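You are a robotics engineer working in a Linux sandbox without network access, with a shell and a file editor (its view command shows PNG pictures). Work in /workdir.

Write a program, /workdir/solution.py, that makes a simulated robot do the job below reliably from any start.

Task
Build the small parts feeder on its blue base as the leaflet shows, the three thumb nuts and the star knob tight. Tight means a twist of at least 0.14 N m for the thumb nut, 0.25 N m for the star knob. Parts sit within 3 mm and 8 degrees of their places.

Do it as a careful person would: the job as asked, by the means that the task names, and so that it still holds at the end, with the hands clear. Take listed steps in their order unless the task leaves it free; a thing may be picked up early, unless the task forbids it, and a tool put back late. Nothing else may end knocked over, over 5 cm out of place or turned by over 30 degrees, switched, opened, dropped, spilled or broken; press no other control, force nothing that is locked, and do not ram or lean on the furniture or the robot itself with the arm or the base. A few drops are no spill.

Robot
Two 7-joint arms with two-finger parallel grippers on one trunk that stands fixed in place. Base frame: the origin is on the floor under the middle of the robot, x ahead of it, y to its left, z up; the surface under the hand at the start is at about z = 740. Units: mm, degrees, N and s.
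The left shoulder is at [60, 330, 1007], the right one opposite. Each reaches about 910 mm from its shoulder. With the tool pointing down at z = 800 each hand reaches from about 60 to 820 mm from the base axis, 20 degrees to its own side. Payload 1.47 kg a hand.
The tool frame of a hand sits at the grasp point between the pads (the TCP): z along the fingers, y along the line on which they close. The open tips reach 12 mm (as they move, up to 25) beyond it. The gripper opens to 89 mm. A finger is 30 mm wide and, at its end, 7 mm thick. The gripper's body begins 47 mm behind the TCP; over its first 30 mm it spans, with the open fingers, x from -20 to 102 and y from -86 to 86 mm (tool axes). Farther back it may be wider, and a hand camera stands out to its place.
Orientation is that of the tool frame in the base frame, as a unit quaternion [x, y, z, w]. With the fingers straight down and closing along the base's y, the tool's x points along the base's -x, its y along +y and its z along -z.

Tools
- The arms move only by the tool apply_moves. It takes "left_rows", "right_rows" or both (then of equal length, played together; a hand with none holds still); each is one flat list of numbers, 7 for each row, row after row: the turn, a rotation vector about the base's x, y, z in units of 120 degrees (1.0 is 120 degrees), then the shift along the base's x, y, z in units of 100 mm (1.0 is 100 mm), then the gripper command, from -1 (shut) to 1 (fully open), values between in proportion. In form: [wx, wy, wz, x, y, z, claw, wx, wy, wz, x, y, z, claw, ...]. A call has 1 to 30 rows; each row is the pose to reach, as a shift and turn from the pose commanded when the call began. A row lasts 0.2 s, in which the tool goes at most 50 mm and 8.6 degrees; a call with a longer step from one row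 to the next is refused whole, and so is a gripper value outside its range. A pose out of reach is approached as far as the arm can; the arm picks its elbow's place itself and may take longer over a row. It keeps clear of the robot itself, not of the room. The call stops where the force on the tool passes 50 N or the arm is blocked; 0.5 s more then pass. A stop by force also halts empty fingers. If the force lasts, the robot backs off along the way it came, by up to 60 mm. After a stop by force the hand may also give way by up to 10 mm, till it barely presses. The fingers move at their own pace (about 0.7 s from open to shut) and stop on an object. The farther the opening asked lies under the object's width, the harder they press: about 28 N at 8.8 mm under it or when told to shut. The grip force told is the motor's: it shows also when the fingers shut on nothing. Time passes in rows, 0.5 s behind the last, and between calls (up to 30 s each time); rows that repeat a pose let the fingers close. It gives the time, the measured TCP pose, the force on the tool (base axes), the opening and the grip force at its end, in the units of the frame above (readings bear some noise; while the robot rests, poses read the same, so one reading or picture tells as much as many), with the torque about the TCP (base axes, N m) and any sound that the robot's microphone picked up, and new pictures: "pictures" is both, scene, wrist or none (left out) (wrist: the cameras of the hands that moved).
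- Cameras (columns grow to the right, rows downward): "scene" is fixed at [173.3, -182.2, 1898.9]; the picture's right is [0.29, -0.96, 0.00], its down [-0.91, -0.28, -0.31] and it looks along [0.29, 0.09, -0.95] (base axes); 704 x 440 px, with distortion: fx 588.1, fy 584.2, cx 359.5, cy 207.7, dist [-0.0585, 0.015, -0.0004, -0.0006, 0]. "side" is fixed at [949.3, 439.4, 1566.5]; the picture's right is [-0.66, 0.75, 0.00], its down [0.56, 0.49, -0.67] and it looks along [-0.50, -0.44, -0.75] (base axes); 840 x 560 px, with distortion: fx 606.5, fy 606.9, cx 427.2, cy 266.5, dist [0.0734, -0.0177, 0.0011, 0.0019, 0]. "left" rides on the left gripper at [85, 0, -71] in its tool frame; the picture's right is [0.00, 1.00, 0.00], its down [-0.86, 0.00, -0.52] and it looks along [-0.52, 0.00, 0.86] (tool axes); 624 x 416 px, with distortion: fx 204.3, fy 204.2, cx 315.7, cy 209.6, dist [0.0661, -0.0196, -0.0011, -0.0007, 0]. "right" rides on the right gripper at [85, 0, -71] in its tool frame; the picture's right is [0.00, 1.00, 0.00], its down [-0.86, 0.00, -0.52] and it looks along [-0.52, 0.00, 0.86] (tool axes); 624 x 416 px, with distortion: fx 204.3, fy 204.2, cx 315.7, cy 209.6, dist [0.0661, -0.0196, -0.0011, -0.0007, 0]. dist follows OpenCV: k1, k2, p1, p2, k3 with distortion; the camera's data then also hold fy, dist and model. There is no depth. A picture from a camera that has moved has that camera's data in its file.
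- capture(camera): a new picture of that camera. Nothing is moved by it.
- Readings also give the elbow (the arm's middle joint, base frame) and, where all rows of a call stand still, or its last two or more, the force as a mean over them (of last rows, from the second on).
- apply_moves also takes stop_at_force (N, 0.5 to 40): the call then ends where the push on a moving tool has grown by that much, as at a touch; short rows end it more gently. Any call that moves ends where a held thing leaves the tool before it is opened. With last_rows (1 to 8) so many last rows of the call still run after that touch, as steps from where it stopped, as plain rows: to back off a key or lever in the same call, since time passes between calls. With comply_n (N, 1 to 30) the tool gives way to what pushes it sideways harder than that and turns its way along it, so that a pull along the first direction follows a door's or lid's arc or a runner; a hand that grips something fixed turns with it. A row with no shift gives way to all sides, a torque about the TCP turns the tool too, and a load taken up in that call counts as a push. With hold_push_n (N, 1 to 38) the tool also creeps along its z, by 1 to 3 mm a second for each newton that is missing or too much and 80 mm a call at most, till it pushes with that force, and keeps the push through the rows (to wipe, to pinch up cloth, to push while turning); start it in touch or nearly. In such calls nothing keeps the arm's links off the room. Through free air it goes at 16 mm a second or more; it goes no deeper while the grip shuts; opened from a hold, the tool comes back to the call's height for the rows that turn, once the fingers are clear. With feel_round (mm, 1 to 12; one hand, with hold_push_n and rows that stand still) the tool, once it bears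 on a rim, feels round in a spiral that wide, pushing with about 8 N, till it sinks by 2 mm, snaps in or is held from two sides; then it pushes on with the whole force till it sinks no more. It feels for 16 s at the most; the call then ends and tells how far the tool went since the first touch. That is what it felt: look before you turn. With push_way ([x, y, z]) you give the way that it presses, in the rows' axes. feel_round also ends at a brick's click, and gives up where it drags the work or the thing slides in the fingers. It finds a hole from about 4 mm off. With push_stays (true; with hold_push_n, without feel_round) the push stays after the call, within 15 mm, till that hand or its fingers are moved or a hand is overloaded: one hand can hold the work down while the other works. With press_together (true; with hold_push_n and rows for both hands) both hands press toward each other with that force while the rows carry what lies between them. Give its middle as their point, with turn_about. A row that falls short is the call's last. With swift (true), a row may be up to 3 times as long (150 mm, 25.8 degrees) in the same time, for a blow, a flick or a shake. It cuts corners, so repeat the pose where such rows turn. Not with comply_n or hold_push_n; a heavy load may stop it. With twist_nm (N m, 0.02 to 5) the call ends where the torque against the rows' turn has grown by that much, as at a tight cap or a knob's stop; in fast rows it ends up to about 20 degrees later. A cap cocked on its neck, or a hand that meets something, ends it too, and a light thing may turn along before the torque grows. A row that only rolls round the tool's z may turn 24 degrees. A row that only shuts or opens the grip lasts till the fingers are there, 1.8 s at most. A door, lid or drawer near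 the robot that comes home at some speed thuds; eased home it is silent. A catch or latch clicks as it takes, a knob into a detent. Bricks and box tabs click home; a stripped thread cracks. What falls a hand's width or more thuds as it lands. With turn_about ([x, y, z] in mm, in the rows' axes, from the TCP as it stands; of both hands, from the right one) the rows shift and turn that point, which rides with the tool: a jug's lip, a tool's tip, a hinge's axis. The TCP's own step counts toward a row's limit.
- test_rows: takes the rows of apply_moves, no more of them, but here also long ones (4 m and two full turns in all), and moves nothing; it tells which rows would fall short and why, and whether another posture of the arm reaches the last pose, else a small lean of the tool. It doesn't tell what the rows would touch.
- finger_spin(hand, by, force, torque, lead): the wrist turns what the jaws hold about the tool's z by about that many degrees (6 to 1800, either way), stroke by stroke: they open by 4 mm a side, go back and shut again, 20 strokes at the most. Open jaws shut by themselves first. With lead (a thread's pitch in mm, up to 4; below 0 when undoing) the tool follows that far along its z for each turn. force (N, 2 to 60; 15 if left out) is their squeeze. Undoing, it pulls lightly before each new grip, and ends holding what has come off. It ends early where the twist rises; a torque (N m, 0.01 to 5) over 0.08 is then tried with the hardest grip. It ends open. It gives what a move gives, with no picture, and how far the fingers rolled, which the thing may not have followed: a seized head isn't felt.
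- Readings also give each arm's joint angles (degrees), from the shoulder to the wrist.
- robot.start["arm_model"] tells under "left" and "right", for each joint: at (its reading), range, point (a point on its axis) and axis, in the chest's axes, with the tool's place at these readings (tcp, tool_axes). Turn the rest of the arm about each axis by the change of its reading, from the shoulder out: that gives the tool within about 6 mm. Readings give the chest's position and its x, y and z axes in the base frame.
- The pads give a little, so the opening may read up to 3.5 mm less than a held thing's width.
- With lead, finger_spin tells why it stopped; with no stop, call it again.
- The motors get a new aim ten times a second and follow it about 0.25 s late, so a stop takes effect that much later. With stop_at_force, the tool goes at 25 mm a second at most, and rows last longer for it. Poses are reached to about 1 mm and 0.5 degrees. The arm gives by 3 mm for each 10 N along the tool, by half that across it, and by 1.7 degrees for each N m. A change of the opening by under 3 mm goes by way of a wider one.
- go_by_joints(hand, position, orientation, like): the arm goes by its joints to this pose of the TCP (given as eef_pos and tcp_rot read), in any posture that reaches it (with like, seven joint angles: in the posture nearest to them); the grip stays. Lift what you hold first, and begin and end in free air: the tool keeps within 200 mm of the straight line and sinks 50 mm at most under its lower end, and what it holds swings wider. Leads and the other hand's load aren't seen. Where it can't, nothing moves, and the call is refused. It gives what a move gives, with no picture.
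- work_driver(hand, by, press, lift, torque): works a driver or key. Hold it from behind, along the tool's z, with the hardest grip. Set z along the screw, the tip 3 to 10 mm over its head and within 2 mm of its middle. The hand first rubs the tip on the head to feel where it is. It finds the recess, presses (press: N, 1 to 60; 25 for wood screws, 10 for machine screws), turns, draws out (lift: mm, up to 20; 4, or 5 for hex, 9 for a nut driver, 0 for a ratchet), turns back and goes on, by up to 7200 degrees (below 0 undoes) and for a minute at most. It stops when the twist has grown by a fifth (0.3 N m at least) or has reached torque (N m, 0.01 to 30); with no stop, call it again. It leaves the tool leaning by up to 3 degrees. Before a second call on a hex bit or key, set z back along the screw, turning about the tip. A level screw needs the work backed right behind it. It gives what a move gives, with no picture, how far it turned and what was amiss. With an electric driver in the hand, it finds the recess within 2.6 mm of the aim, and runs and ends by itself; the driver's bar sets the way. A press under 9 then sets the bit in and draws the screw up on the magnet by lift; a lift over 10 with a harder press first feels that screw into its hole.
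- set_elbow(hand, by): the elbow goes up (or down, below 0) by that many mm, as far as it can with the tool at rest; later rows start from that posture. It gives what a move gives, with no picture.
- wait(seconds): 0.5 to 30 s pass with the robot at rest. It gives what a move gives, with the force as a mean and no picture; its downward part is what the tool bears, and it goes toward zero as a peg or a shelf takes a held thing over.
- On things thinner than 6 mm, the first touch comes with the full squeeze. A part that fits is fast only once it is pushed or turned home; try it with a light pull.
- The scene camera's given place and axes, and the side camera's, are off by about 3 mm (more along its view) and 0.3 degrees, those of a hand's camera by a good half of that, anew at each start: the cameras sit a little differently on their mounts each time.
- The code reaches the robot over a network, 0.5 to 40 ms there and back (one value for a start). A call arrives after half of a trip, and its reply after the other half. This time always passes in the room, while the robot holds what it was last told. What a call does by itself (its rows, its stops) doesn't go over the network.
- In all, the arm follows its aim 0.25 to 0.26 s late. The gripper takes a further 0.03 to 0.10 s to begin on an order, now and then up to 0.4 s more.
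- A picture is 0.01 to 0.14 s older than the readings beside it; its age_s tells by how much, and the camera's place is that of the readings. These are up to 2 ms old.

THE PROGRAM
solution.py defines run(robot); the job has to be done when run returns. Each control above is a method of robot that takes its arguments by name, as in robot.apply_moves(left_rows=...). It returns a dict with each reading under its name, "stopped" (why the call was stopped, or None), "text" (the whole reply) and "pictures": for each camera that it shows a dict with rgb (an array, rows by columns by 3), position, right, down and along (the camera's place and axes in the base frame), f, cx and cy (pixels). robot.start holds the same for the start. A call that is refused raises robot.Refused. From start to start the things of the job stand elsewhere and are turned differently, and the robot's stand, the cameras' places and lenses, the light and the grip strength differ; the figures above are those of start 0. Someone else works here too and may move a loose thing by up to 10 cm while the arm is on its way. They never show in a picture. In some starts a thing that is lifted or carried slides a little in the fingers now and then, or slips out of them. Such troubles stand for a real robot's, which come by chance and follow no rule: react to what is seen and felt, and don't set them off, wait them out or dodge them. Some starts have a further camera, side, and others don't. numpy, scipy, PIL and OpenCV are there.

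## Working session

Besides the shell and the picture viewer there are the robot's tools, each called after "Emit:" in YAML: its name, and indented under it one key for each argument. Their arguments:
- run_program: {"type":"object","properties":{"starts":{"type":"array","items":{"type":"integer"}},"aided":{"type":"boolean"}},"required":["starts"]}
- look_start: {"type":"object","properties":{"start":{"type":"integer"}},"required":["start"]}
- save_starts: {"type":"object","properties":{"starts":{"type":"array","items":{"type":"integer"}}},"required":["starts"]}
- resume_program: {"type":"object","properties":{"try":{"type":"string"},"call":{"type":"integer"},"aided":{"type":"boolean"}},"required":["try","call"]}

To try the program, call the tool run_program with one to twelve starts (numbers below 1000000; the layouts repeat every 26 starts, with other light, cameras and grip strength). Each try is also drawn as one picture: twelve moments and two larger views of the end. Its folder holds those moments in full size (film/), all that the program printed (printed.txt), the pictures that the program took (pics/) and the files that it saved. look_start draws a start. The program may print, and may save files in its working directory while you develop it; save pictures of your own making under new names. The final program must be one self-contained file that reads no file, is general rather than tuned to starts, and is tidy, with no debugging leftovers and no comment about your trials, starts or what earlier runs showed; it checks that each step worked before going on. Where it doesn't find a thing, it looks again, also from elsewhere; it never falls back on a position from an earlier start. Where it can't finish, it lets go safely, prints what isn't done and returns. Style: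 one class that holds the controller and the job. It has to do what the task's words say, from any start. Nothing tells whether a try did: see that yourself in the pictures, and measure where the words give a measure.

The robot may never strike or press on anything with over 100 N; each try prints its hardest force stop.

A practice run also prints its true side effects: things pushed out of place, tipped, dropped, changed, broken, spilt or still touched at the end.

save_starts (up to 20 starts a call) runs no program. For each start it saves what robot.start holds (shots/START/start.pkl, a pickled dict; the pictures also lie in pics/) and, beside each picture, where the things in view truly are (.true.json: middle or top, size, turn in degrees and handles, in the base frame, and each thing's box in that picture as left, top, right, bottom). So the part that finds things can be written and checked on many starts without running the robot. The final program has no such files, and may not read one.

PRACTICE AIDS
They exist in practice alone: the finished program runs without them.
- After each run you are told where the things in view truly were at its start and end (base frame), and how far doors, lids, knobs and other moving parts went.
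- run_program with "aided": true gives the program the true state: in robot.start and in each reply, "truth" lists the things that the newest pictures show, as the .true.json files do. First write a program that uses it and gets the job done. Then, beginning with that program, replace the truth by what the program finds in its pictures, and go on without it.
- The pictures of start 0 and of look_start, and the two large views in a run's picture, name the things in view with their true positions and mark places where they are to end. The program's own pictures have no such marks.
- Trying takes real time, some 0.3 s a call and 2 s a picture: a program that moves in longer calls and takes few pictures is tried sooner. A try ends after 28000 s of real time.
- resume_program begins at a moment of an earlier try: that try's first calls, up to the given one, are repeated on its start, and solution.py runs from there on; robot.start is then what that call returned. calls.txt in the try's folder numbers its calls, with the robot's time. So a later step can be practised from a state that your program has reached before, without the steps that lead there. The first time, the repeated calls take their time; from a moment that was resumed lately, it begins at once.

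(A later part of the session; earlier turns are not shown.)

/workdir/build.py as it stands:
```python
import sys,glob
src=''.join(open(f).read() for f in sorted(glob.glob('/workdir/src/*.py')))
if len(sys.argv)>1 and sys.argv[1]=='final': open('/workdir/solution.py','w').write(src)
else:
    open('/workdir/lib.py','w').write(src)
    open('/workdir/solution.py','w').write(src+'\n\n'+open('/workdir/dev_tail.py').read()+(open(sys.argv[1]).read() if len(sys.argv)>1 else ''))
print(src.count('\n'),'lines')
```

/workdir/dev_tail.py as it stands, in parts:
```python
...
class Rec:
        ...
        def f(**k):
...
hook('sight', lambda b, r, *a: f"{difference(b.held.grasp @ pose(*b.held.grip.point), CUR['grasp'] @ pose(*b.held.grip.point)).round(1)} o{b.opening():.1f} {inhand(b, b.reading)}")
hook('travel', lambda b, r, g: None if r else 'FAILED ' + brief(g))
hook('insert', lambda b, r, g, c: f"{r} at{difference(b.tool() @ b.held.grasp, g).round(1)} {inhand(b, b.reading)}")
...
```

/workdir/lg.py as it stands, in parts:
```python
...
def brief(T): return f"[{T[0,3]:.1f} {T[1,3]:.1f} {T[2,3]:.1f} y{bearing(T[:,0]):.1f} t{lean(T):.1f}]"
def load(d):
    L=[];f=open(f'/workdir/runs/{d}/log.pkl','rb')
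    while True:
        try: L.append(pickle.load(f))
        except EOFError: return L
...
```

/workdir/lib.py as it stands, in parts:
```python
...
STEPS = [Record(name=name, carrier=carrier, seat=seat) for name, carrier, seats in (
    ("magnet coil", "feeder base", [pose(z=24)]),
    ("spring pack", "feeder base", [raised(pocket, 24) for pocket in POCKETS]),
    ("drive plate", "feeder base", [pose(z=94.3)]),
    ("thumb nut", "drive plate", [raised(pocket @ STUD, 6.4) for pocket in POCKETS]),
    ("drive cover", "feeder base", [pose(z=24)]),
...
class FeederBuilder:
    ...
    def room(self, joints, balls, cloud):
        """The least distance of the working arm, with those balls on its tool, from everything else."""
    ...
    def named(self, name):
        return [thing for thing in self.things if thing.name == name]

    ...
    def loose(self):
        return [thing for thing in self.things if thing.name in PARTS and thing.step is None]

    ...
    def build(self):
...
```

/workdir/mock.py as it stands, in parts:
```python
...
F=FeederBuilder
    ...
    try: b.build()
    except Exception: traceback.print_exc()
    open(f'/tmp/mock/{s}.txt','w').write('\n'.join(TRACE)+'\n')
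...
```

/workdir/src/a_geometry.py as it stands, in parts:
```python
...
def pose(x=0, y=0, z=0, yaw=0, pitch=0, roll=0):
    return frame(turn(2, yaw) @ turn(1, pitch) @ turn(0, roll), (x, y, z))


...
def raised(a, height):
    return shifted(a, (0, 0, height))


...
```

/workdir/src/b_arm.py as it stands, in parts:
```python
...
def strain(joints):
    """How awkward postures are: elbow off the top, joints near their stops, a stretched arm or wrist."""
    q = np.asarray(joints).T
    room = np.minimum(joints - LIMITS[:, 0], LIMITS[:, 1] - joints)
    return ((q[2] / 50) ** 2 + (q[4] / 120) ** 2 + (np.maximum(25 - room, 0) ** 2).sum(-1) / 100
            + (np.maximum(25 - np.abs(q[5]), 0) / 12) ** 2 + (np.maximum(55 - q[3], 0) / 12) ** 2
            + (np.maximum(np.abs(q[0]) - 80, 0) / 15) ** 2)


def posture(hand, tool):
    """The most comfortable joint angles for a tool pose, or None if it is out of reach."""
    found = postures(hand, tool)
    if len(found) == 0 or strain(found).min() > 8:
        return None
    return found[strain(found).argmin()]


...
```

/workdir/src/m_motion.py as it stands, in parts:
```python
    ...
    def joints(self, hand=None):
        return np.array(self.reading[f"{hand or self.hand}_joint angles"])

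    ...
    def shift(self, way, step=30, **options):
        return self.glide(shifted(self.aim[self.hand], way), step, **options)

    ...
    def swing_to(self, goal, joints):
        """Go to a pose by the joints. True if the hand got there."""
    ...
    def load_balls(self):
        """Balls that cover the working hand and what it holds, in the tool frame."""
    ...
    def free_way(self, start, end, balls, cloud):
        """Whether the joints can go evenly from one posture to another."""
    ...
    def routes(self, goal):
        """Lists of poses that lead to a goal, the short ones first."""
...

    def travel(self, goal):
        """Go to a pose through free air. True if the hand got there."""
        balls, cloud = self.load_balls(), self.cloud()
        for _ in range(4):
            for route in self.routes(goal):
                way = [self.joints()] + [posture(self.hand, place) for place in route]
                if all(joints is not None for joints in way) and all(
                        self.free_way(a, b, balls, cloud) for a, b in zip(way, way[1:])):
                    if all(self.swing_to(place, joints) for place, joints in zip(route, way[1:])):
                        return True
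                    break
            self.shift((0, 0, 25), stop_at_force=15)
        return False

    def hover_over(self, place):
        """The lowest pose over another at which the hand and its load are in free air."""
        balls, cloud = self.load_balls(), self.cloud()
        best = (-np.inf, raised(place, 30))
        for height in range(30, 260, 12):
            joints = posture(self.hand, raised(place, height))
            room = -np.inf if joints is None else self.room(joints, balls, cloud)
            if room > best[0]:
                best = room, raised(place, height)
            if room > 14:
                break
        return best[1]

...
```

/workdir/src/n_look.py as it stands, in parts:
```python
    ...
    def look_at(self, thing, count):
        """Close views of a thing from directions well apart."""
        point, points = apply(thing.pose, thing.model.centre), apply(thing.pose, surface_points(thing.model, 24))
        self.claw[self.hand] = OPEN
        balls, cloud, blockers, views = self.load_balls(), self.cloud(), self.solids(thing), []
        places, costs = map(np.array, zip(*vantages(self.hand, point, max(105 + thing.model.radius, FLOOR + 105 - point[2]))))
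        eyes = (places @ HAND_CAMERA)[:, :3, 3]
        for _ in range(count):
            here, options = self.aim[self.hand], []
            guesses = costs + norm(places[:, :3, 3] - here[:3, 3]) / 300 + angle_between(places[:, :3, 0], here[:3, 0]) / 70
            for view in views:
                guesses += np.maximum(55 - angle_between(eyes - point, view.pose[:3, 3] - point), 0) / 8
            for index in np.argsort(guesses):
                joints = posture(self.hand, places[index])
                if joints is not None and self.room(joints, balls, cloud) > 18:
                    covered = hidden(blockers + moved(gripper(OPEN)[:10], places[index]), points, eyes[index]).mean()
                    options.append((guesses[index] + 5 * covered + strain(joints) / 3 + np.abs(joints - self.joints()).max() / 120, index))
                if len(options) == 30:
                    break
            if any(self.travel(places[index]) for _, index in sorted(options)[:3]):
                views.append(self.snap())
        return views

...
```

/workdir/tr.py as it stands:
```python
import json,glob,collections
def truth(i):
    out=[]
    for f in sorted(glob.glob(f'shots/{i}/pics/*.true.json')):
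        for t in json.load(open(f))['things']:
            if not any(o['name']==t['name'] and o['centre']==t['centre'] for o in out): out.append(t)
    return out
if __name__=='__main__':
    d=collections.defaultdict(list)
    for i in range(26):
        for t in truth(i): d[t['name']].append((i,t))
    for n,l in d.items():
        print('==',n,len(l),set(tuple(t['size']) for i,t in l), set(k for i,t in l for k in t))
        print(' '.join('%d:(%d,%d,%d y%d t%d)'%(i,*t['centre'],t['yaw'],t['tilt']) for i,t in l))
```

```bash
cd /workdir; python3 - <<'E'
p='src/b_arm.py';s=open(p).read()
s=s.replace("+ (np.maximum(np.abs(q[0]) - 80, 0) / 15) ** 2)","+ (np.maximum(np.abs(q[0]) - 80, 0) / 15) ** 2 + (np.maximum(np.abs(q[4]) - 95, 0) / 15) ** 2)")
open(p,'w').write(s)
p='src/m_motion.py';s=open(p).read()
old=s[s.index('    def travel('):s.index('    def hover_over(')]
new='''    def free_route(self, goal, balls, cloud):
        """The poses and postures of the shortest free route to a goal, or None."""
        for route in self.routes(goal) if posture(self.hand, goal) is not None else ():
            way = [self.joints()] + [posture(self.hand, place) for place in route]
            if all(joints is not None for joints in way) and all(self.free_way(*leg, balls, cloud) for leg in zip(way, way[1:])):
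                return list(zip(route, way[1:]))
        return None

    def travel(self, goal, tries=3):
        """Go to a pose through free air, if need be from a little higher. True if the hand got there."""
        balls, cloud = self.load_balls(), self.cloud()
        for left in reversed(range(tries)):
            route = self.free_route(goal, balls, cloud)
            if route and all(self.swing_to(*stop) for stop in route):
                return True
            if route or left:
                self.shift((0, 0, 30), stop_at_force=15)
        return False

'''
s=s.replace(old,new);open(p,'w').write(s)
p='src/n_look.py';s=open(p).read()
s=s.replace("if any(self.travel(places[index]) for _, index in sorted(options)[:3]):","if any(self.travel(places[index], 1 + rank // 2) for rank, (_, index) in enumerate(sorted(options)[:4])):")
open(p,'w').write(s)
E
python3 build.py;export OMP_NUM_THREADS=1 OPENBLAS_NUM_THREADS=1; (python3 mock.py 26 40 43 > /tmp/m1.txt 2>&1 & python3 mock.py 27 45 49 > /tmp/m2.txt 2>&1; wait); cat /tmp/m1.txt /tmp/m2.txt
```

```text
1772 lines
Traceback (most recent call last):
  File "/workdir/mock.py", line 61, in <module>
    try: b.build()
         ~~~~~~~^^
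  File "solution.py", line 1759, in build
    self.advance(step)
    ~~~~~~~~~~~~^^^^^^
  File "solution.py", line 1731, in advance
    self.locate(thing)
    ~~~~~~~~~~~^^^^^^^
  File "solution.py", line 1436, in locate
    last, views = thing.pose, self.inspect(thing)
                              ~~~~~~~~~~~~^^^^^^^
  File "solution.py", line 1826, in g
    c = time.process_time(); CUR['grasp'] = self.held and self.held.grasp; r = f(self, *a, **k); m = after(self, r, *a)
                                                                               ~^^^^^^^^^^^^^^^
  File "solution.py", line 1427, in inspect
    model, views = thing.model, self.look_at(thing, 2 + (thing.lost or lean(thing.pose) > 9 or thing.name == "thumb nut"))
                                ~~~~~~~~~~~~^^^^^^^^^^^^^^^^^^^^^^^^^^^^^^^^^^^^^^^^^^^^^^^^^^^^^^^^^^^^^^^^^^^^^^^^^^^^^^
  File "solution.py", line 1340, in look_at
    if any(self.travel(places[index], 1 + rank // 2) for rank, (_, index) in enumerate(sorted(options)[:4])):
       ~~~^^^^^^^^^^^^^^^^^^^^^^^^^^^^^^^^^^^^^^^^^^^^^^^^^^^^^^^^^^^^^^^^^^^^^^^^^^^^^^^^^^^^^^^^^^^^^^^^^^
  File "solution.py", line 1340, in <genexpr>
    if any(self.travel(places[index], 1 + rank // 2) for rank, (_, index) in enumerate(sorted(options)[:4])):
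           ~~~~~~~~~~~^^^^^^^^^^^^^^^^^^^^^^^^^^^^^^
  File "solution.py", line 1826, in g
    c = time.process_time(); CUR['grasp'] = self.held and self.held.grasp; r = f(self, *a, **k); m = after(self, r, *a)
                                                                                                     ~~~~~^^^^^^^^^^^^^
TypeError: <lambda>() takes 3 positional arguments but 4 were given
26 t 2 calls 2 cpu 1 rests 0 failed 0 open 16
Traceback (most recent call last):
  File "/workdir/mock.py", line 61, in <module>
    try: b.build()
         ~~~~~~~^^
  File "solution.py", line 1759, in build
    self.advance(step)
    ~~~~~~~~~~~~^^^^^^
  File "solution.py", line 1731, in advance
    self.locate(thing)
    ~~~~~~~~~~~^^^^^^^
  File "solution.py", line 1436, in locate
    last, views = thing.pose, self.inspect(thing)
                              ~~~~~~~~~~~~^^^^^^^
  File "solution.py", line 1826, in g
    c = time.process_time(); CUR['grasp'] = self.held and self.held.grasp; r = f(self, *a, **k); m = after(self, r, *a)
                                                                               ~^^^^^^^^^^^^^^^
  File "solution.py", line 1427, in inspect
    model, views = thing.model, self.look_at(thing, 2 + (thing.lost or lean(thing.pose) > 9 or thing.name == "thumb nut"))
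                                ~~~~~~~~~~~~^^^^^^^^^^^^^^^^^^^^^^^^^^^^^^^^^^^^^^^^^^^^^^^^^^^^^^^^^^^^^^^^^^^^^^^^^^^^^^
  File "solution.py", line 1340, in look_at
    if any(self.travel(places[index], 1 + rank // 2) for rank, (_, index) in enumerate(sorted(options)[:4])):
       ~~~^^^^^^^^^^^^^^^^^^^^^^^^^^^^^^^^^^^^^^^^^^^^^^^^^^^^^^^^^^^^^^^^^^^^^^^^^^^^^^^^^^^^^^^^^^^^^^^^^^
  File "solution.py", line 1340, in <genexpr>
    if any(self.travel(places[index], 1 + rank // 2) for rank, (_, index) in enumerate(sorted(options)[:4])):
           ~~~~~~~~~~~^^^^^^^^^^^^^^^^^^^^^^^^^^^^^^
  File "solution.py", line 1826, in g
    c = time.process_time(); CUR['grasp'] = self.held and self.held.grasp; r = f(self, *a, **k); m = after(self, r, *a)
                                                                                                     ~~~~~^^^^^^^^^^^^^
TypeError: <lambda>() takes 3 positional arguments but 4 were given
40 t 2 calls 2 cpu 2 rests 0 failed 0 open 16
Traceback (most recent call last):
  File "/workdir/mock.py", line 61, in <module>
    try: b.build()
         ~~~~~~~^^
  File "solution.py", line 1759, in build
    self.advance(step)
    ~~~~~~~~~~~~^^^^^^
  File "solution.py", line 1731, in advance
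    self.locate(thing)
    ~~~~~~~~~~~^^^^^^^
  File "solution.py", line 1436, in locate
    last, views = thing.pose, self.inspect(thing)
                              ~~~~~~~~~~~~^^^^^^^
  File "solution.py", line 1826, in g
    c = time.process_time(); CUR['grasp'] = self.held and self.held.grasp; r = f(self, *a, **k); m = after(self, r, *a)
                                                                               ~^^^^^^^^^^^^^^^
  File "solution.py", line 1427, in inspect
    model, views = thing.model, self.look_at(thing, 2 + (thing.lost or lean(thing.pose) > 9 or thing.name == "thumb nut"))
                                ~~~~~~~~~~~~^^^^^^^^^^^^^^^^^^^^^^^^^^^^^^^^^^^^^^^^^^^^^^^^^^^^^^^^^^^^^^^^^^^^^^^^^^^^^^
  File "solution.py", line 1340, in look_at
    if any(self.travel(places[index], 1 + rank // 2) for rank, (_, index) in enumerate(sorted(options)[:4])):
       ~~~^^^^^^^^^^^^^^^^^^^^^^^^^^^^^^^^^^^^^^^^^^^^^^^^^^^^^^^^^^^^^^^^^^^^^^^^^^^^^^^^^^^^^^^^^^^^^^^^^^
  File "solution.py", line 1340, in <genexpr>
    if any(self.travel(places[index], 1 + rank // 2) for rank, (_, index) in enumerate(sorted(options)[:4])):
           ~~~~~~~~~~~^^^^^^^^^^^^^^^^^^^^^^^^^^^^^^
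  File "solution.py", line 1826, in g
    c = time.process_time(); CUR['grasp'] = self.held and self.held.grasp; r = f(self, *a, **k); m = after(self, r, *a)
                                                                                                     ~~~~~^^^^^^^^^^^^^
TypeError: <lambda>() takes 3 positional arguments but 4 were given
43 t 2 calls 2 cpu 1 rests 0 failed 0 open 16
Traceback (most recent call last):
  File "/workdir/mock.py", line 61, in <module>
    try: b.build()
         ~~~~~~~^^
  File "solution.py", line 1759, in build
    self.advance(step)
    ~~~~~~~~~~~~^^^^^^
  File "solution.py", line 1731, in advance
    self.locate(thing)
    ~~~~~~~~~~~^^^^^^^
  File "solution.py", line 1436, in locate
    last, views = thing.pose, self.inspect(thing)
                              ~~~~~~~~~~~~^^^^^^^
  File "solution.py", line 1826, in g
    c = time.process_time(); CUR['grasp'] = self.held and self.held.grasp; r = f(self, *a, **k); m = after(self, r, *a)
                                                                               ~^^^^^^^^^^^^^^^
  File "solution.py", line 1427, in inspect
    model, views = thing.model, self.look_at(thing, 2 + (thing.lost or lean(thing.pose) > 9 or thing.name == "thumb nut"))
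                                ~~~~~~~~~~~~^^^^^^^^^^^^^^^^^^^^^^^^^^^^^^^^^^^^^^^^^^^^^^^^^^^^^^^^^^^^^^^^^^^^^^^^^^^^^^
  File "solution.py", line 1340, in look_at
    if any(self.travel(places[index], 1 + rank // 2) for rank, (_, index) in enumerate(sorted(options)[:4])):
       ~~~^^^^^^^^^^^^^^^^^^^^^^^^^^^^^^^^^^^^^^^^^^^^^^^^^^^^^^^^^^^^^^^^^^^^^^^^^^^^^^^^^^^^^^^^^^^^^^^^^^
  File "solution.py", line 1340, in <genexpr>
    if any(self.travel(places[index], 1 + rank // 2) for rank, (_, index) in enumerate(sorted(options)[:4])):
           ~~~~~~~~~~~^^^^^^^^^^^^^^^^^^^^^^^^^^^^^^
  File "solution.py", line 1826, in g
    c = time.process_time(); CUR['grasp'] = self.held and self.held.grasp; r = f(self, *a, **k); m = after(self, r, *a)
                                                                                                     ~~~~~^^^^^^^^^^^^^
TypeError: <lambda>() takes 3 positional arguments but 4 were given
27 t 2 calls 2 cpu 1 rests 0 failed 0 open 16
Traceback (most recent call last):
  File "/workdir/mock.py", line 61, in <module>
    try: b.build()
         ~~~~~~~^^
  File "solution.py", line 1759, in build
    self.advance(step)
    ~~~~~~~~~~~~^^^^^^
  File "solution.py", line 1731, in advance
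    self.locate(thing)
    ~~~~~~~~~~~^^^^^^^
  File "solution.py", line 1436, in locate
    last, views = thing.pose, self.inspect(thing)
                              ~~~~~~~~~~~~^^^^^^^
  File "solution.py", line 1826, in g
    c = time.process_time(); CUR['grasp'] = self.held and self.held.grasp; r = f(self, *a, **k); m = after(self, r, *a)
                                                                               ~^^^^^^^^^^^^^^^
  File "solution.py", line 1427, in inspect
    model, views = thing.model, self.look_at(thing, 2 + (thing.lost or lean(thing.pose) > 9 or thing.name == "thumb nut"))
                                ~~~~~~~~~~~~^^^^^^^^^^^^^^^^^^^^^^^^^^^^^^^^^^^^^^^^^^^^^^^^^^^^^^^^^^^^^^^^^^^^^^^^^^^^^^
  File "solution.py", line 1340, in look_at
    if any(self.travel(places[index], 1 + rank // 2) for rank, (_, index) in enumerate(sorted(options)[:4])):
       ~~~^^^^^^^^^^^^^^^^^^^^^^^^^^^^^^^^^^^^^^^^^^^^^^^^^^^^^^^^^^^^^^^^^^^^^^^^^^^^^^^^^^^^^^^^^^^^^^^^^^
  File "solution.py", line 1340, in <genexpr>
    if any(self.travel(places[index], 1 + rank // 2) for rank, (_, index) in enumerate(sorted(options)[:4])):
           ~~~~~~~~~~~^^^^^^^^^^^^^^^^^^^^^^^^^^^^^^
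  File "solution.py", line 1826, in g
    c = time.process_time(); CUR['grasp'] = self.held and self.held.grasp; r = f(self, *a, **k); m = after(self, r, *a)
                                                                                                     ~~~~~^^^^^^^^^^^^^
TypeError: <lambda>() takes 3 positional arguments but 4 were given
45 t 4 calls 3 cpu 2 rests 0 failed 0 open 16
Traceback (most recent call last):
  File "/workdir/mock.py", line 61, in <module>
    try: b.build()
         ~~~~~~~^^
  File "solution.py", line 1759, in build
    self.advance(step)
    ~~~~~~~~~~~~^^^^^^
  File "solution.py", line 1731, in advance
    self.locate(thing)
    ~~~~~~~~~~~^^^^^^^
  File "solution.py", line 1436, in locate
    last, views = thing.pose, self.inspect(thing)
                              ~~~~~~~~~~~~^^^^^^^
  File "solution.py", line 1826, in g
    c = time.process_time(); CUR['grasp'] = self.held and self.held.grasp; r = f(self, *a, **k); m = after(self, r, *a)
                                                                               ~^^^^^^^^^^^^^^^
  File "solution.py", line 1427, in inspect
    model, views = thing.model, self.look_at(thing, 2 + (thing.lost or lean(thing.pose) > 9 or thing.name == "thumb nut"))
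                                ~~~~~~~~~~~~^^^^^^^^^^^^^^^^^^^^^^^^^^^^^^^^^^^^^^^^^^^^^^^^^^^^^^^^^^^^^^^^^^^^^^^^^^^^^^
  File "solution.py", line 1340, in look_at
    if any(self.travel(places[index], 1 + rank // 2) for rank, (_, index) in enumerate(sorted(options)[:4])):
       ~~~^^^^^^^^^^^^^^^^^^^^^^^^^^^^^^^^^^^^^^^^^^^^^^^^^^^^^^^^^^^^^^^^^^^^^^^^^^^^^^^^^^^^^^^^^^^^^^^^^^
  File "solution.py", line 1340, in <genexpr>
    if any(self.travel(places[index], 1 + rank // 2) for rank, (_, index) in enumerate(sorted(options)[:4])):
           ~~~~~~~~~~~^^^^^^^^^^^^^^^^^^^^^^^^^^^^^^
  File "solution.py", line 1826, in g
    c = time.process_time(); CUR['grasp'] = self.held and self.held.grasp; r = f(self, *a, **k); m = after(self, r, *a)
                                                                                                     ~~~~~^^^^^^^^^^^^^
TypeError: <lambda>() takes 3 positional arguments but 4 were given
49 t 2 calls 2 cpu 1 rests 0 failed 0 open 16
```

```bash
cd /workdir; python3 - <<'E'
p='dev_tail.py';s=open(p).read()
s=s.replace("lambda b, r, g: None if r else 'FAILED '","lambda b, r, g, *a: None if r else 'FAILED '")
s=s.replace("r = f(self, *a, **k); m = after(self, r, *a)\n","r = f(self, *a, **k)\n        try: m = after(self, r, *a)\n        except Exception as e: m = 'HOOK ' + repr(e)\n")
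open(p,'w').write(s)
s=open('mock.py').read().replace("traceback.print_exc()","print(traceback.format_exc()[-500:])");open('mock.py','w').write(s)
E
python3 build.py;export OMP_NUM_THREADS=1 OPENBLAS_NUM_THREADS=1; (python3 mock.py 26 40 43 > /tmp/m1.txt 2>&1 & python3 mock.py 27 45 49 > /tmp/m2.txt 2>&1; wait); cat /tmp/m1.txt /tmp/m2.txt | head -60
```

```text
1772 lines
Still running in the background as job /tmp/bash_jobs.1000/6d101aeae490 (pid 5222).
```

```bash
cat /tmp/m1.txt /tmp/m2.txt | cut -c1-200| head -60; grep -h -E "FAILED|REST" /tmp/mock/*.txt | cut -c1-200 | awk '{print $3,$4,$5,$6,$7,$8,$NF}' | head -80
```

```text
26 t 1435 calls 636 cpu 123 rests 7 failed 0 open 0
Stopped: the air jet would not go in. Not done: air jet, track wiper.
40 t 1293 calls 532 cpu 385 rests 1 failed 14 open 2
Stopped: there is no free way for the air jet. Not done: air jet, track wiper.
Traceback (most recent call last):
  File "/workdir/mock.py", line 61, in <module>
    try: b.build()
         ~~~~~~~^^
  File "solution.py", line 1768, in build
    self.park()
    ~~~~~~~~~^^
  File "solution.py", line 1277, in park
    raise RuntimeError(f"the {self.hand} hand finds no free way back")
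RuntimeError: the right hand finds no free way back

43 t 1279 calls 530 cpu 120 rests 4 failed 3 open 2
   unreachable row [323.8 -681.7 770.9 y150.0 t105.0]
   unreachable row [329.4 -684.9 770.4 y150.0 t105.0]
27 t 1265 calls 510 cpu 92 rests 2 failed 0 open 0
Stopped: the centre cone cannot be gripped where it lies. Not done: centre cone, clamp washer, star knob, light gate, air jet, track wiper.
45 t 815 calls 290 cpu 57 rests 0 failed 0 open 6
49 t 1405 calls 623 cpu 123 rests 6 failed 0 open 0
plan spring pack REST right c11.4 (0.8s)
plan spring pack REST right c10.6 (0.6s)
plan thumb nut REST right c5.6 (1.4s)
plan thumb nut REST right c5.7 (1.6s)
plan thumb nut REST left c10.1 (0.6s)
plan thumb nut REST left c9.3 (0.7s)
plan thumb nut REST left c32.1 (2.8s)
plan thumb nut REST left c32.2 (2.4s)
plan thumb nut REST left c11.0 (0.8s)
plan thumb nut REST left c11.0 (0.8s)
plan light gate REST right c10.3 (0.4s)
plan light gate REST right c9.8 (0.4s)
plan air jet REST left c6.7 (1.2s)
plan air jet REST left c6.0 (1.6s)
plan thumb nut REST right c31.2 (3.0s)
plan thumb nut REST right c32.3 (3.6s)
plan thumb nut REST right c10.6 (0.9s)
plan thumb nut REST right c10.6 (0.8s)
plan spring pack REST right c8.5 (0.8s)
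plan spring pack REST right c9.0 (0.7s)
plan air jet REST right c12.4 (0.4s)
plan air jet REST right c12.4 (0.5s)
travel FAILED [181.1 -80.9 818.8 y6.6 (16.5s)
plan air jet REST right c12.4 (0.5s)
travel FAILED [265.9 -156.0 878.0 y-121.9 (6.4s)
plan air jet REST right c12.4 (0.5s)
travel FAILED [181.1 -80.9 818.8 y6.6 (21.0s)
plan air jet REST right c12.4 (0.6s)
travel FAILED [265.9 -156.0 878.0 y-121.9 (7.3s)
plan air jet REST right c12.4 (0.5s)
travel FAILED [181.1 -80.9 818.8 y6.6 (22.0s)
plan air jet REST right c12.4 (0.5s)
plan air jet REST right c12.4 (0.5s)
travel FAILED [181.1 -80.9 818.8 y6.6 (18.8s)
plan air jet REST right c12.4 (0.4s)
plan air jet REST right c12.4 (0.4s)
travel FAILED [181.1 -80.9 818.8 y6.6 (18.6s)
plan air jet REST right c12.4 (0.5s)
plan air jet REST right c12.4 (0.5s)
travel FAILED [181.1 -80.9 818.8 y6.6 (22.0s)
plan air jet REST right c12.4 (0.6s)
plan air jet REST right c12.4 (0.6s)
travel FAILED [181.1 -80.9 818.8 y6.6 (18.7s)
plan air jet REST right c12.4 (0.4s)
plan air jet REST right c12.4 (0.6s)
travel FAILED [181.1 -80.9 818.8 y6.6 (18.2s)
plan air jet REST right c12.4 (0.5s)
plan air jet REST right c12.4 (0.6s)
travel FAILED [181.1 -80.9 818.8 y6.6 (19.0s)
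plan air jet REST right c12.4 (0.3s)
plan air jet REST right c12.4 (0.3s)
travel FAILED [181.1 -80.9 818.8 y6.6 (17.6s)
plan air jet REST right c12.4 (0.5s)
plan air jet REST right c12.4 (0.4s)
travel FAILED [181.1 -80.9 818.8 y6.6 (18.7s)
plan air jet REST right c12.4 (0.4s)
plan air jet REST right c12.4 (0.5s)
travel FAILED [181.1 -80.9 818.8 y6.6 (18.9s)
plan spring pack REST right c10.1 (0.2s)
plan spring pack REST right c10.0 (0.3s)
plan thumb nut REST right c29.0 (2.0s)
plan thumb nut REST right c28.7 (2.1s)
plan thumb nut REST right c51.4 (1.6s)
plan thumb nut REST right c16.0 (1.7s)
plan thumb nut REST right c11.1 (0.8s)
plan thumb nut REST right c11.1 (0.9s)
travel FAILED [267.4 299.9 882.2 y116.9 (2.9s)
travel FAILED [390.0 -31.7 980.1 y-37.3 (4.5s)
travel FAILED [250.0 -520.0 1050.0 y-45.0 (4.8s)
plan centre cone REST None (2.3s) (2.3s)
plan centre cone REST None (2.0s) (2.0s)
plan centre cone REST None (2.6s) (2.6s)
plan centre cone REST None (1.6s) (1.6s)
plan thumb nut REST right c36.4 (2.9s)
plan thumb nut REST right c35.6 (2.8s)
plan thumb nut REST left c10.7 (0.5s)
plan thumb nut REST left c10.0 (0.5s)
plan air jet REST left c51.4 (2.6s)
plan air jet REST left c51.4 (2.0s)
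plan air jet REST left c10.4 (0.4s)
```

```bash
cd /workdir; grep -n -E "air jet|FAILED" /tmp/mock/40.txt | head -5 | cut -c1-250; tail -12 /tmp/mock/43.txt | cut -c1-250; python3 - <<'E'
import pickle
from lg import *
for s in (40,43,45):
    print(s,[(n[:9],brief(P)) for n,P,q in pickle.load(open(f'v/found{s}.pkl','rb'))])
E
```

```text
105: 1154.6 #0 plan air jet REST right c12.4 w34.5 take[196.7 -79.8 767.7 y6.6 t119.8] o48 leave[480.2 -420.0 777.1 y-180.0 t150.0] o48 goal[499.1 -411.8 740.5 y-90.0 t0.0] (0.4s)
106: 1166.7 #0 inspect air jet right 3v q1.50[234.0 -85.5 749.3 y94.7 t90.2]  (4.0s)
107: 1166.7 #0 plan air jet REST right c12.4 w34.5 take[196.7 -79.8 767.8 y6.6 t119.8] o48 leave[480.2 -420.0 777.1 y-180.0 t150.0] o48 goal[499.1 -411.8 740.5 y-90.0 t0.0] (0.5s)
108: 1170.1 #0 travel FAILED [181.1 -80.9 818.8 y6.6 t119.8] (16.5s)
109: 1170.1 #0 pick air jet False o89.0 g0 F[0, 0, 0]  (16.6s)
 1226.4 #0 inspect light gate right 3v q1.50[502.3 -297.4 744.7 y-6.8 t29.6]  (3.0s)
 1226.4 #0 plan light gate FIT right c4.1 w18 take[520.4 -300.9 786.3 y-6.8 t150.4] o32 leave[385.4 -145.1 933.6 y32.7 t179.9] o32 goal[389.2 -142.7 888.3 y32.7 t0.1] (0.1s)
 1236.9 #0 pick light gate True o18.0 g0 F[0, 0, 0]  (0.3s)
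 1242.7 #0 sight [ 0.  0.  0. -0. -0. -0.] o18.0  (0.0s)
 1248.2 #0 insert True at[-0.  0.  3. -0.  0.  0.]  (0.4s)
 1255.1 #0 seated light gate True q0.91 off[ 0.  0. -0.  0.  0.  0.]  ==== (0.0s)
 1255.1 #0 plan air jet FIT right c4.1 w18 take[427.6 -245.5 793.6 y-127.6 t180.0] o32 leave[390.0 -31.7 933.6 y-37.3 t179.9] o32 goal[393.5 -34.4 888.3 y-37.3 t0.1] (0.1s)
 1260.7 #0 inspect air jet right 2v q1.50[424.9 -249.1 748.0 y-127.6 t0.0]  (2.1s)
 1260.7 #0 plan air jet FIT right c4.1 w18 take[427.6 -245.5 793.3 y-127.6 t180.0] o32 leave[390.0 -31.7 933.6 y-37.3 t179.9] o32 goal[393.5 -34.4 888.3 y-37.3 t0.1] (0.1s)
 1272.0 #0 pick air jet True o18.0 g0 F[0, 0, 0]  (0.2s)
 1275.4 #0 travel FAILED [390.0 -31.7 980.1 y-37.3 t179.9] (4.5s)
 1278.8 #0 travel FAILED [250.0 -520.0 1050.0 y-45.0 t180.0] (4.8s)
40 [('feeder ba', '[460.1 -29.7 740.1 y-89.8 t0.1]'), ('leaflet', '[653.2 -25.8 739.6 y-1.0 t0.1]'), ('drive cov', '[586.1 316.1 740.9 y0.7 t0.1]'), ('feeder bo', '[543.2 -394.0 741.0 y151.3 t0.1]'), ('drive pla', '[313.6 452.3 741.3 y129.2 t0.3]'), ('holders', '[291.1 -204.8 739.7 y0.0 t0.1]'), ('magnet co', '[596.6 -14.9 740.8 y26.0 t0.2]'), ('spring pa', '[362.4 -132.6 751.4 y106.5 t76.6]'), ('spring pa', '[448.2 -160.1 748.6 y-3.4 t53.2]'), ('spring pa', '[421.9 185.1 740.4 y-33.2 t0.2]'), ('light gat', '[575.6 -130.7 743.5 y7.7 t29.7]'), ('track wip', '[330.3 -325.7 741.0 y129.3 t0.0]'), ('air jet', '[234.0 -85.5 749.2 y94.7 t90.2]'), ('thumb nut', '[226.2 -11.2 740.9 y11.6 t0.0]'), ('thumb nut', '[311.7 -14.9 748.9 y130.2 t0.0]'), ('thumb nut', '[328.3 110.0 749.4 y-6.1 t0.0]'), ('centre co', '[592.9 118.0 740.1 y47.0 t0.2]'), ('star knob', '[317.3 301.8 741.5 y-0.6 t0.0]'), ('clamp was', '[292.2 -205.3 757.1 y3.4 t0.1]')]
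43 [('feeder ba', '[468.5 -91.6 739.9 y-92.3 t0.1]'), ('leaflet', '[637.6 -101.7 739.3 y-1.3 t0.1]'), ('drive cov', '[568.5 282.5 741.4 y6.3 t0.5]'), ('feeder bo', '[568.8 -443.8 740.7 y1.1 t0.4]'), ('drive pla', '[305.2 331.1 740.8 y108.9 t0.1]'), ('holders', '[292.3 -256.1 740.0 y0.1 t0.1]'), ('magnet co', '[562.7 86.4 741.4 y149.7 t0.3]'), ('spring pa', '[270.8 177.8 741.2 y-127.9 t0.0]'), ('spring pa', '[231.6 -35.0 751.6 y20.4 t90.6]'), ('spring pa', '[227.4 -224.4 741.5 y-60.5 t0.2]'), ('light gat', '[502.3 -297.4 743.9 y-6.8 t29.6]'), ('track wip', '[338.5 -193.2 752.4 y81.1 t88.9]'), ('air jet', '[424.9 -249.1 748.3 y-127.6 t0.0]'), ('thumb nut', '[289.8 -135.1 748.5 y-153.3 t0.0]'), ('thumb nut', '[304.4 -314.7 751.0 y-6.1 t92.4]'), ('thumb nut', '[224.7 115.2 757.2 y-10.9 t162.1]'), ('centre co', '[454.5 78.2 740.5 y-4.6 t0.3]'), ('star knob', '[396.7 153.5 740.8 y-126.7 t0.0]'), ('clamp was', '[293.0 -256.2 758.3 y8.3 t0.1]')]
45 [('feeder ba', '[667.8 -97.0 739.6 y-102.2 t0.1]'), ('leaflet', '[874.9 -169.7 739.8 y1.2 t0.1]'), ('drive cov', '[736.8 334.3 740.6 y-8.0 t0.2]'), ('feeder bo', '[595.6 -475.2 741.2 y133.1 t0.5]'), ('drive pla', '[515.7 301.8 740.7 y40.3 t0.1]'), ('holders', '[490.7 -256.6 739.4 y0.2 t0.2]'), ('magnet co', '[808.1 51.7 739.5 y93.6 t0.1]'), ('spring pa', '[633.3 43.2 740.2 y-117.5 t0.3]'), ('spring pa', '[478.1 180.5 741.4 y-61.9 t0.1]'), ('spring pa', '[668.8 107.5 740.7 y-97.0 t0.4]'), ('light gat', '[638.9 -261.7 748.7 y140.1 t0.1]'), ('track wip', '[777.4 -268.4 746.8 y-19.6 t0.0]'), ('air jet', '[814.0 -237.9 740.0 y173.2 t0.0]'), ('thumb nut', '[489.5 -69.6 748.5 y-5.9 t0.0]'), ('thumb nut', '[491.2 -146.4 749.0 y-92.2 t0.0]'), ('thumb nut', '[576.4 -242.0 748.6 y4.3 t0.0]'), ('centre co', '[887.2 14.0 765.5 y-98.4 t133.0]'), ('star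 knob', '[623.3 170.2 740.8 y42.2 t0.0]'), ('clamp was', '[491.1 -256.6 756.8 y11.2 t0.1]')]
```

```bash
cd /workdir; python3 - <<'E'
s=open('mock.py').read()
s=s.replace("    try: b.build()\n","""    for st in STEPS[:int(os.environ.get('STEP',0))]:
        t=next(t for t in b.loose() if t.name==st.name);t.pose=b.named(st.carrier)[0].pose@st.seat;t.step=st
    if os.environ.get('HOOK'): exec(open(os.environ['HOOK']).read())
    try: b.build()
""")
open('mock.py','w').write(s)
E
cat > /tmp/h1.py <<'E'
_fr=F.free_route
def fr(b,goal,balls,cloud):
    r=_fr(b,goal,balls,cloud)
    if not r:
        print('no route',brief(b.aim[b.hand]),b.joints().round(),'->',brief(goal),posture(b.hand,goal),'room',b.room(b.joints(),balls,cloud))
        for h in (0,20,40,70,140): 
            q=posture(b.hand,raised(b.aim[b.hand],h));print('   ',h,q,q is not None and b.room(q,balls,cloud))
    return r
F.free_route=fr
E
export OMP_NUM_THREADS=1 OPENBLAS_NUM_THREADS=1; STEP=13 HOOK=/tmp/h1.py python3 mock.py 43 2>&1 | head -40
```

```text
no route [427.6 -245.5 907.3 y-127.6 t180.0] [ 124.   32. -116.  139.   33.   60.  114.] -> [390.0 -31.7 980.1 y-37.3 t179.9] [ 24.79  -5.32  16.74 120.43   1.75  64.71  78.  ] room 24.698717461471347
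    0 [ 15.03 -13.29  -2.03 141.34  -0.61  51.95 141.  ] 24.698610444643805
    20 [ 14.88 -15.02  -1.85 139.4   -0.6   55.62 141.  ] 37.435733015167244
    40 [ 14.79 -16.47  -1.72 137.25  -0.59  59.21 141.  ] 41.74983246260538
    70 [ 14.71 -18.13  -1.6  133.65  -0.57  64.48 141.  ] 52.34365417648218
    140 [ 14.7  -19.81  -1.48 123.59  -0.53  76.22 141.  ] 85.0
no route [427.6 -245.5 937.3 y-127.6 t180.0] [ 126.   34. -120.  137.   32.   66.  114.] -> [390.0 -31.7 980.1 y-37.3 t179.9] [ 24.79  -5.32  16.74 120.43   1.75  64.71  78.  ] room 38.678835500193436
    0 [ 14.83 -15.78  -1.78 138.35  -0.59  57.43 141.  ] 38.67839189032884
    20 [ 14.76 -17.09  -1.68 136.1   -0.58  60.99 141.  ] 46.3668901997798
    40 [ 14.71 -18.13  -1.6  133.65  -0.57  64.48 141.  ] 52.34365417648218
    70 [ 14.68 -19.21  -1.52 129.62  -0.55  69.59 141.  ] 69.57891923051676
    140 [ 14.75 -19.67  -1.48 118.57  -0.52  81.1  141.  ] 85.0
no route [427.6 -245.5 967.3 y-127.6 t180.0] [ 126.   36. -123.  133.   31.   71.  114.] -> [390.0 -31.7 980.1 y-37.3 t179.9] [ 24.79  -5.32  16.74 120.43   1.75  64.71  78.  ] room 49.042947856621524
    0 [ 14.73 -17.64  -1.64 134.9   -0.57  62.74 141.  ] 49.0426292436105
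    20 [ 14.7  -18.55  -1.57 132.35  -0.56  66.2  141.  ] 57.05122182459813
    40 [ 14.68 -19.21  -1.52 129.62  -0.55  69.59 141.  ] 69.57891923051676
    70 [ 14.69 -19.75  -1.48 125.17  -0.54  74.58 141.  ] 85.0
    140 [ 14.83 -19.04  -1.51 113.1   -0.51  85.94 141.  ] 85.0
Stopped: there is no free way for the air jet. Not done: air jet, track wiper.
no route [427.6 -245.5 967.3 y-127.6 t180.0] [ 126.   36. -123.  133.   31.   71.  114.] -> [250.0 -520.0 1050.0 y-45.0 t180.0] [-45.   -41.89   0.   138.65   0.    83.24   0.  ] room 49.042947856621524
    0 [ 14.73 -17.64  -1.64 134.9   -0.57  62.74 141.  ] 49.0426292436105
    20 [ 14.7  -18.55  -1.57 132.35  -0.56  66.2  141.  ] 57.05122182459813
    40 [ 14.68 -19.21  -1.52 129.62  -0.55  69.59 141.  ] 69.57891923051676
    70 [ 14.69 -19.75  -1.48 125.17  -0.54  74.58 141.  ] 85.0
    140 [ 14.83 -19.04  -1.51 113.1   -0.51  85.94 141.  ] 85.0
no route [427.6 -245.5 997.3 y-127.6 t180.0] [ 126.   37. -126.  129.   30.   76.  114.] -> [250.0 -520.0 1050.0 y-45.0 t180.0] [-45.   -41.89   0.   138.65   0.    83.24   0.  ] room 62.881956178880515
    0 [ 14.69 -18.91  -1.55 131.01  -0.56  67.9  141.  ] 62.88165731435697
    20 [ 14.68 -19.45  -1.51 128.18  -0.55  71.26 141.  ] 76.93577349394343
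    40 [ 14.69 -19.75  -1.48 125.17  -0.54  74.58 141.  ] 85.0
    70 [ 14.73 -19.77  -1.47 120.29  -0.52  79.48 141.  ] 85.0
    140 [ 14.95 -17.92  -1.58 107.13  -0.5   90.79 141.  ] 85.0
no route [427.6 -245.5 1027.3 y-127.6 t180.0] [ 130.   34. -130.  125.   26.   79.  117.] -> [250.0 -520.0 1050.0 y-45.0 t180.0] [-45.   -41.89   0.   138.65   0.    83.24   0.  ] room 84.79399353558873
    0 [ 14.68 -19.63  -1.49 126.7   -0.54  72.93 141.  ] 84.79376966971334
    20 [ 14.7  -19.81  -1.48 123.59  -0.53  76.22 141.  ] 85.0
    40 [ 14.73 -19.77  -1.47 120.29  -0.52  79.48 141.  ] 85.0
    70 [ 14.8  -19.3   -1.5  114.97  -0.51  84.33 141.  ] 85.0
    140 [ 15.14 -16.31  -1.72 100.6   -0.5   95.71 141.  ] 85.0
Traceback (most recent call last):
  File "/workdir/mock.py", line 64, in <module>
    try: b.build()
```

```bash
cd /workdir; python3 -c "
from tr import truth
for t in truth(19): print(t['name'],t['centre'],t['yaw'],t['tilt'])
"; ls shots/19/pics; python3 -c "
import cv2
a=cv2.imread('shots/19/pics/000_scene.png');cv2.imwrite('v/a.png',cv2.resize(a,None,fx=2,fy=2,interpolation=cv2.INTER_CUBIC))"
```

```text
feeder base [665.0, -97.0, 757.0] -102.0 0
magnet coil [806.0, 50.0, 773.0] 94.0 0
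spring pack [478.0, 180.0, 784.0] -61.0 0
spring pack [669.0, 108.0, 784.0] -96.0 0
spring pack [633.0, 43.0, 784.0] -118.0 0
drive plate [516.0, 301.0, 777.0] -79.0 0
drive cover [737.0, 334.0, 784.0] 67.0 0
small feeder bowl [597.0, -469.0, 762.0] 134.0 0
centre cone [875.0, 100.0, 749.0] 11.0 0
clamp washer [492.0, -255.0, 758.0] -90.0 0
track wiper [785.0, -269.0, 765.0] 160.0 0
air jet [805.0, -235.0, 757.0] -6.0 0
light gate [629.0, -252.0, 765.0] -39.0 0
thumb nut [492.0, -147.0, 755.0] 54.0 0
thumb nut [491.0, -70.0, 755.0] 0.0 0
thumb nut [577.0, -241.0, 755.0] 154.0 0
000_left.json
000_left.png
000_left.true.json
000_right.json
000_right.png
000_right.true.json
000_scene.json
000_scene.png
000_scene.true.json
000_side.json
000_side.png
000_side.true.json
```

View /workdir/v/a.png

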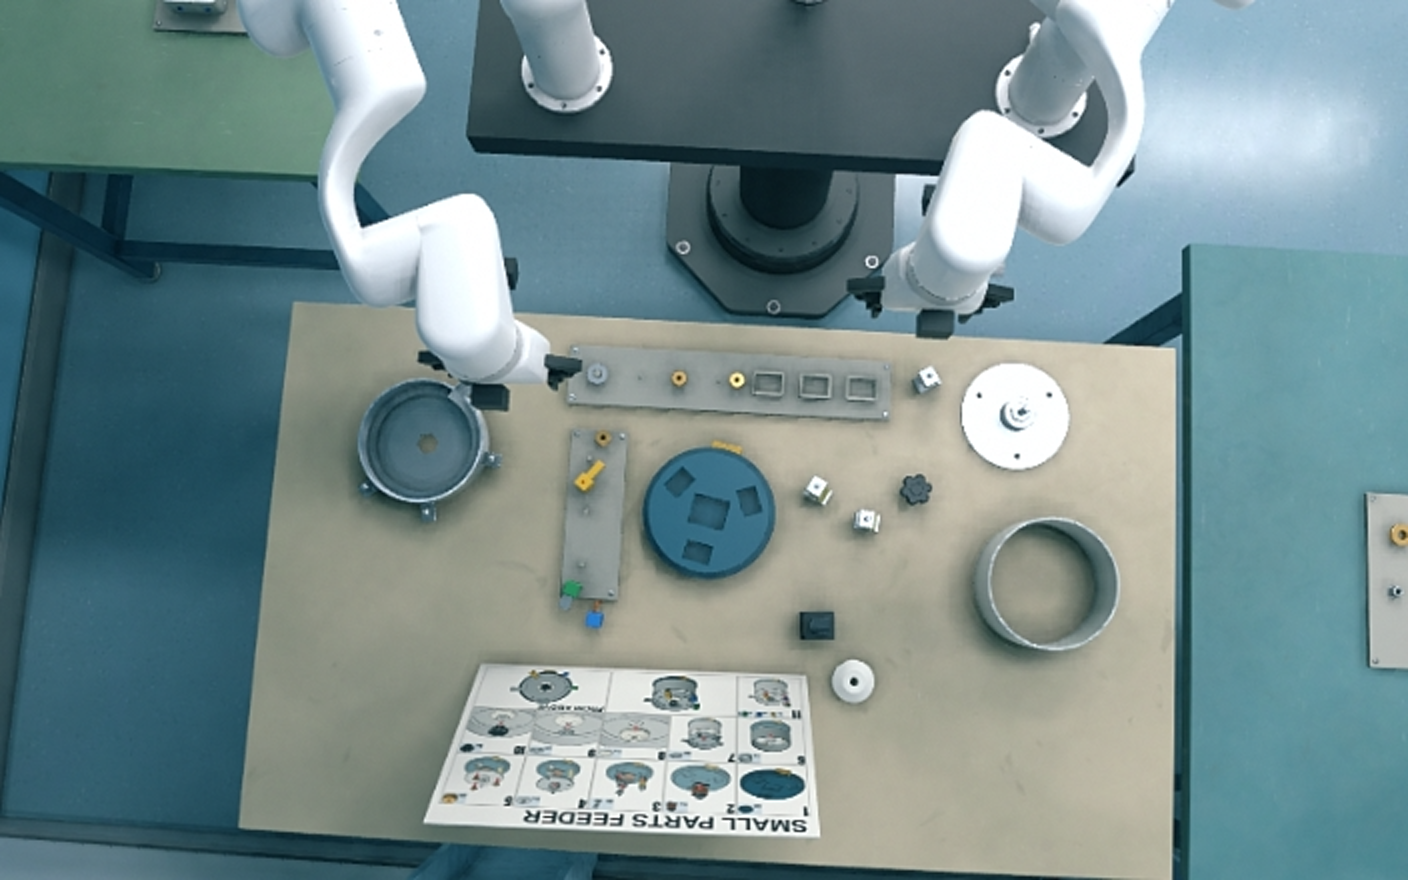

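```bash
cd /workdir; ls shots/*/pics/000_side.png | wc -l; python3 -c "
import cv2,glob,numpy as np
f=sorted(glob.glob('shots/*/pics/000_side.png'))[:4];print(f)
a=[cv2.resize(cv2.imread(x),(840,560)) for x in f];cv2.imwrite('v/a.png',np.vstack([np.hstack(a[:2]),np.hstack(a[2:])]))"
```

```text
26
['shots/0/pics/000_side.png', 'shots/1/pics/000_side.png', 'shots/10/pics/000_side.png', 'shots/11/pics/000_side.png']
```

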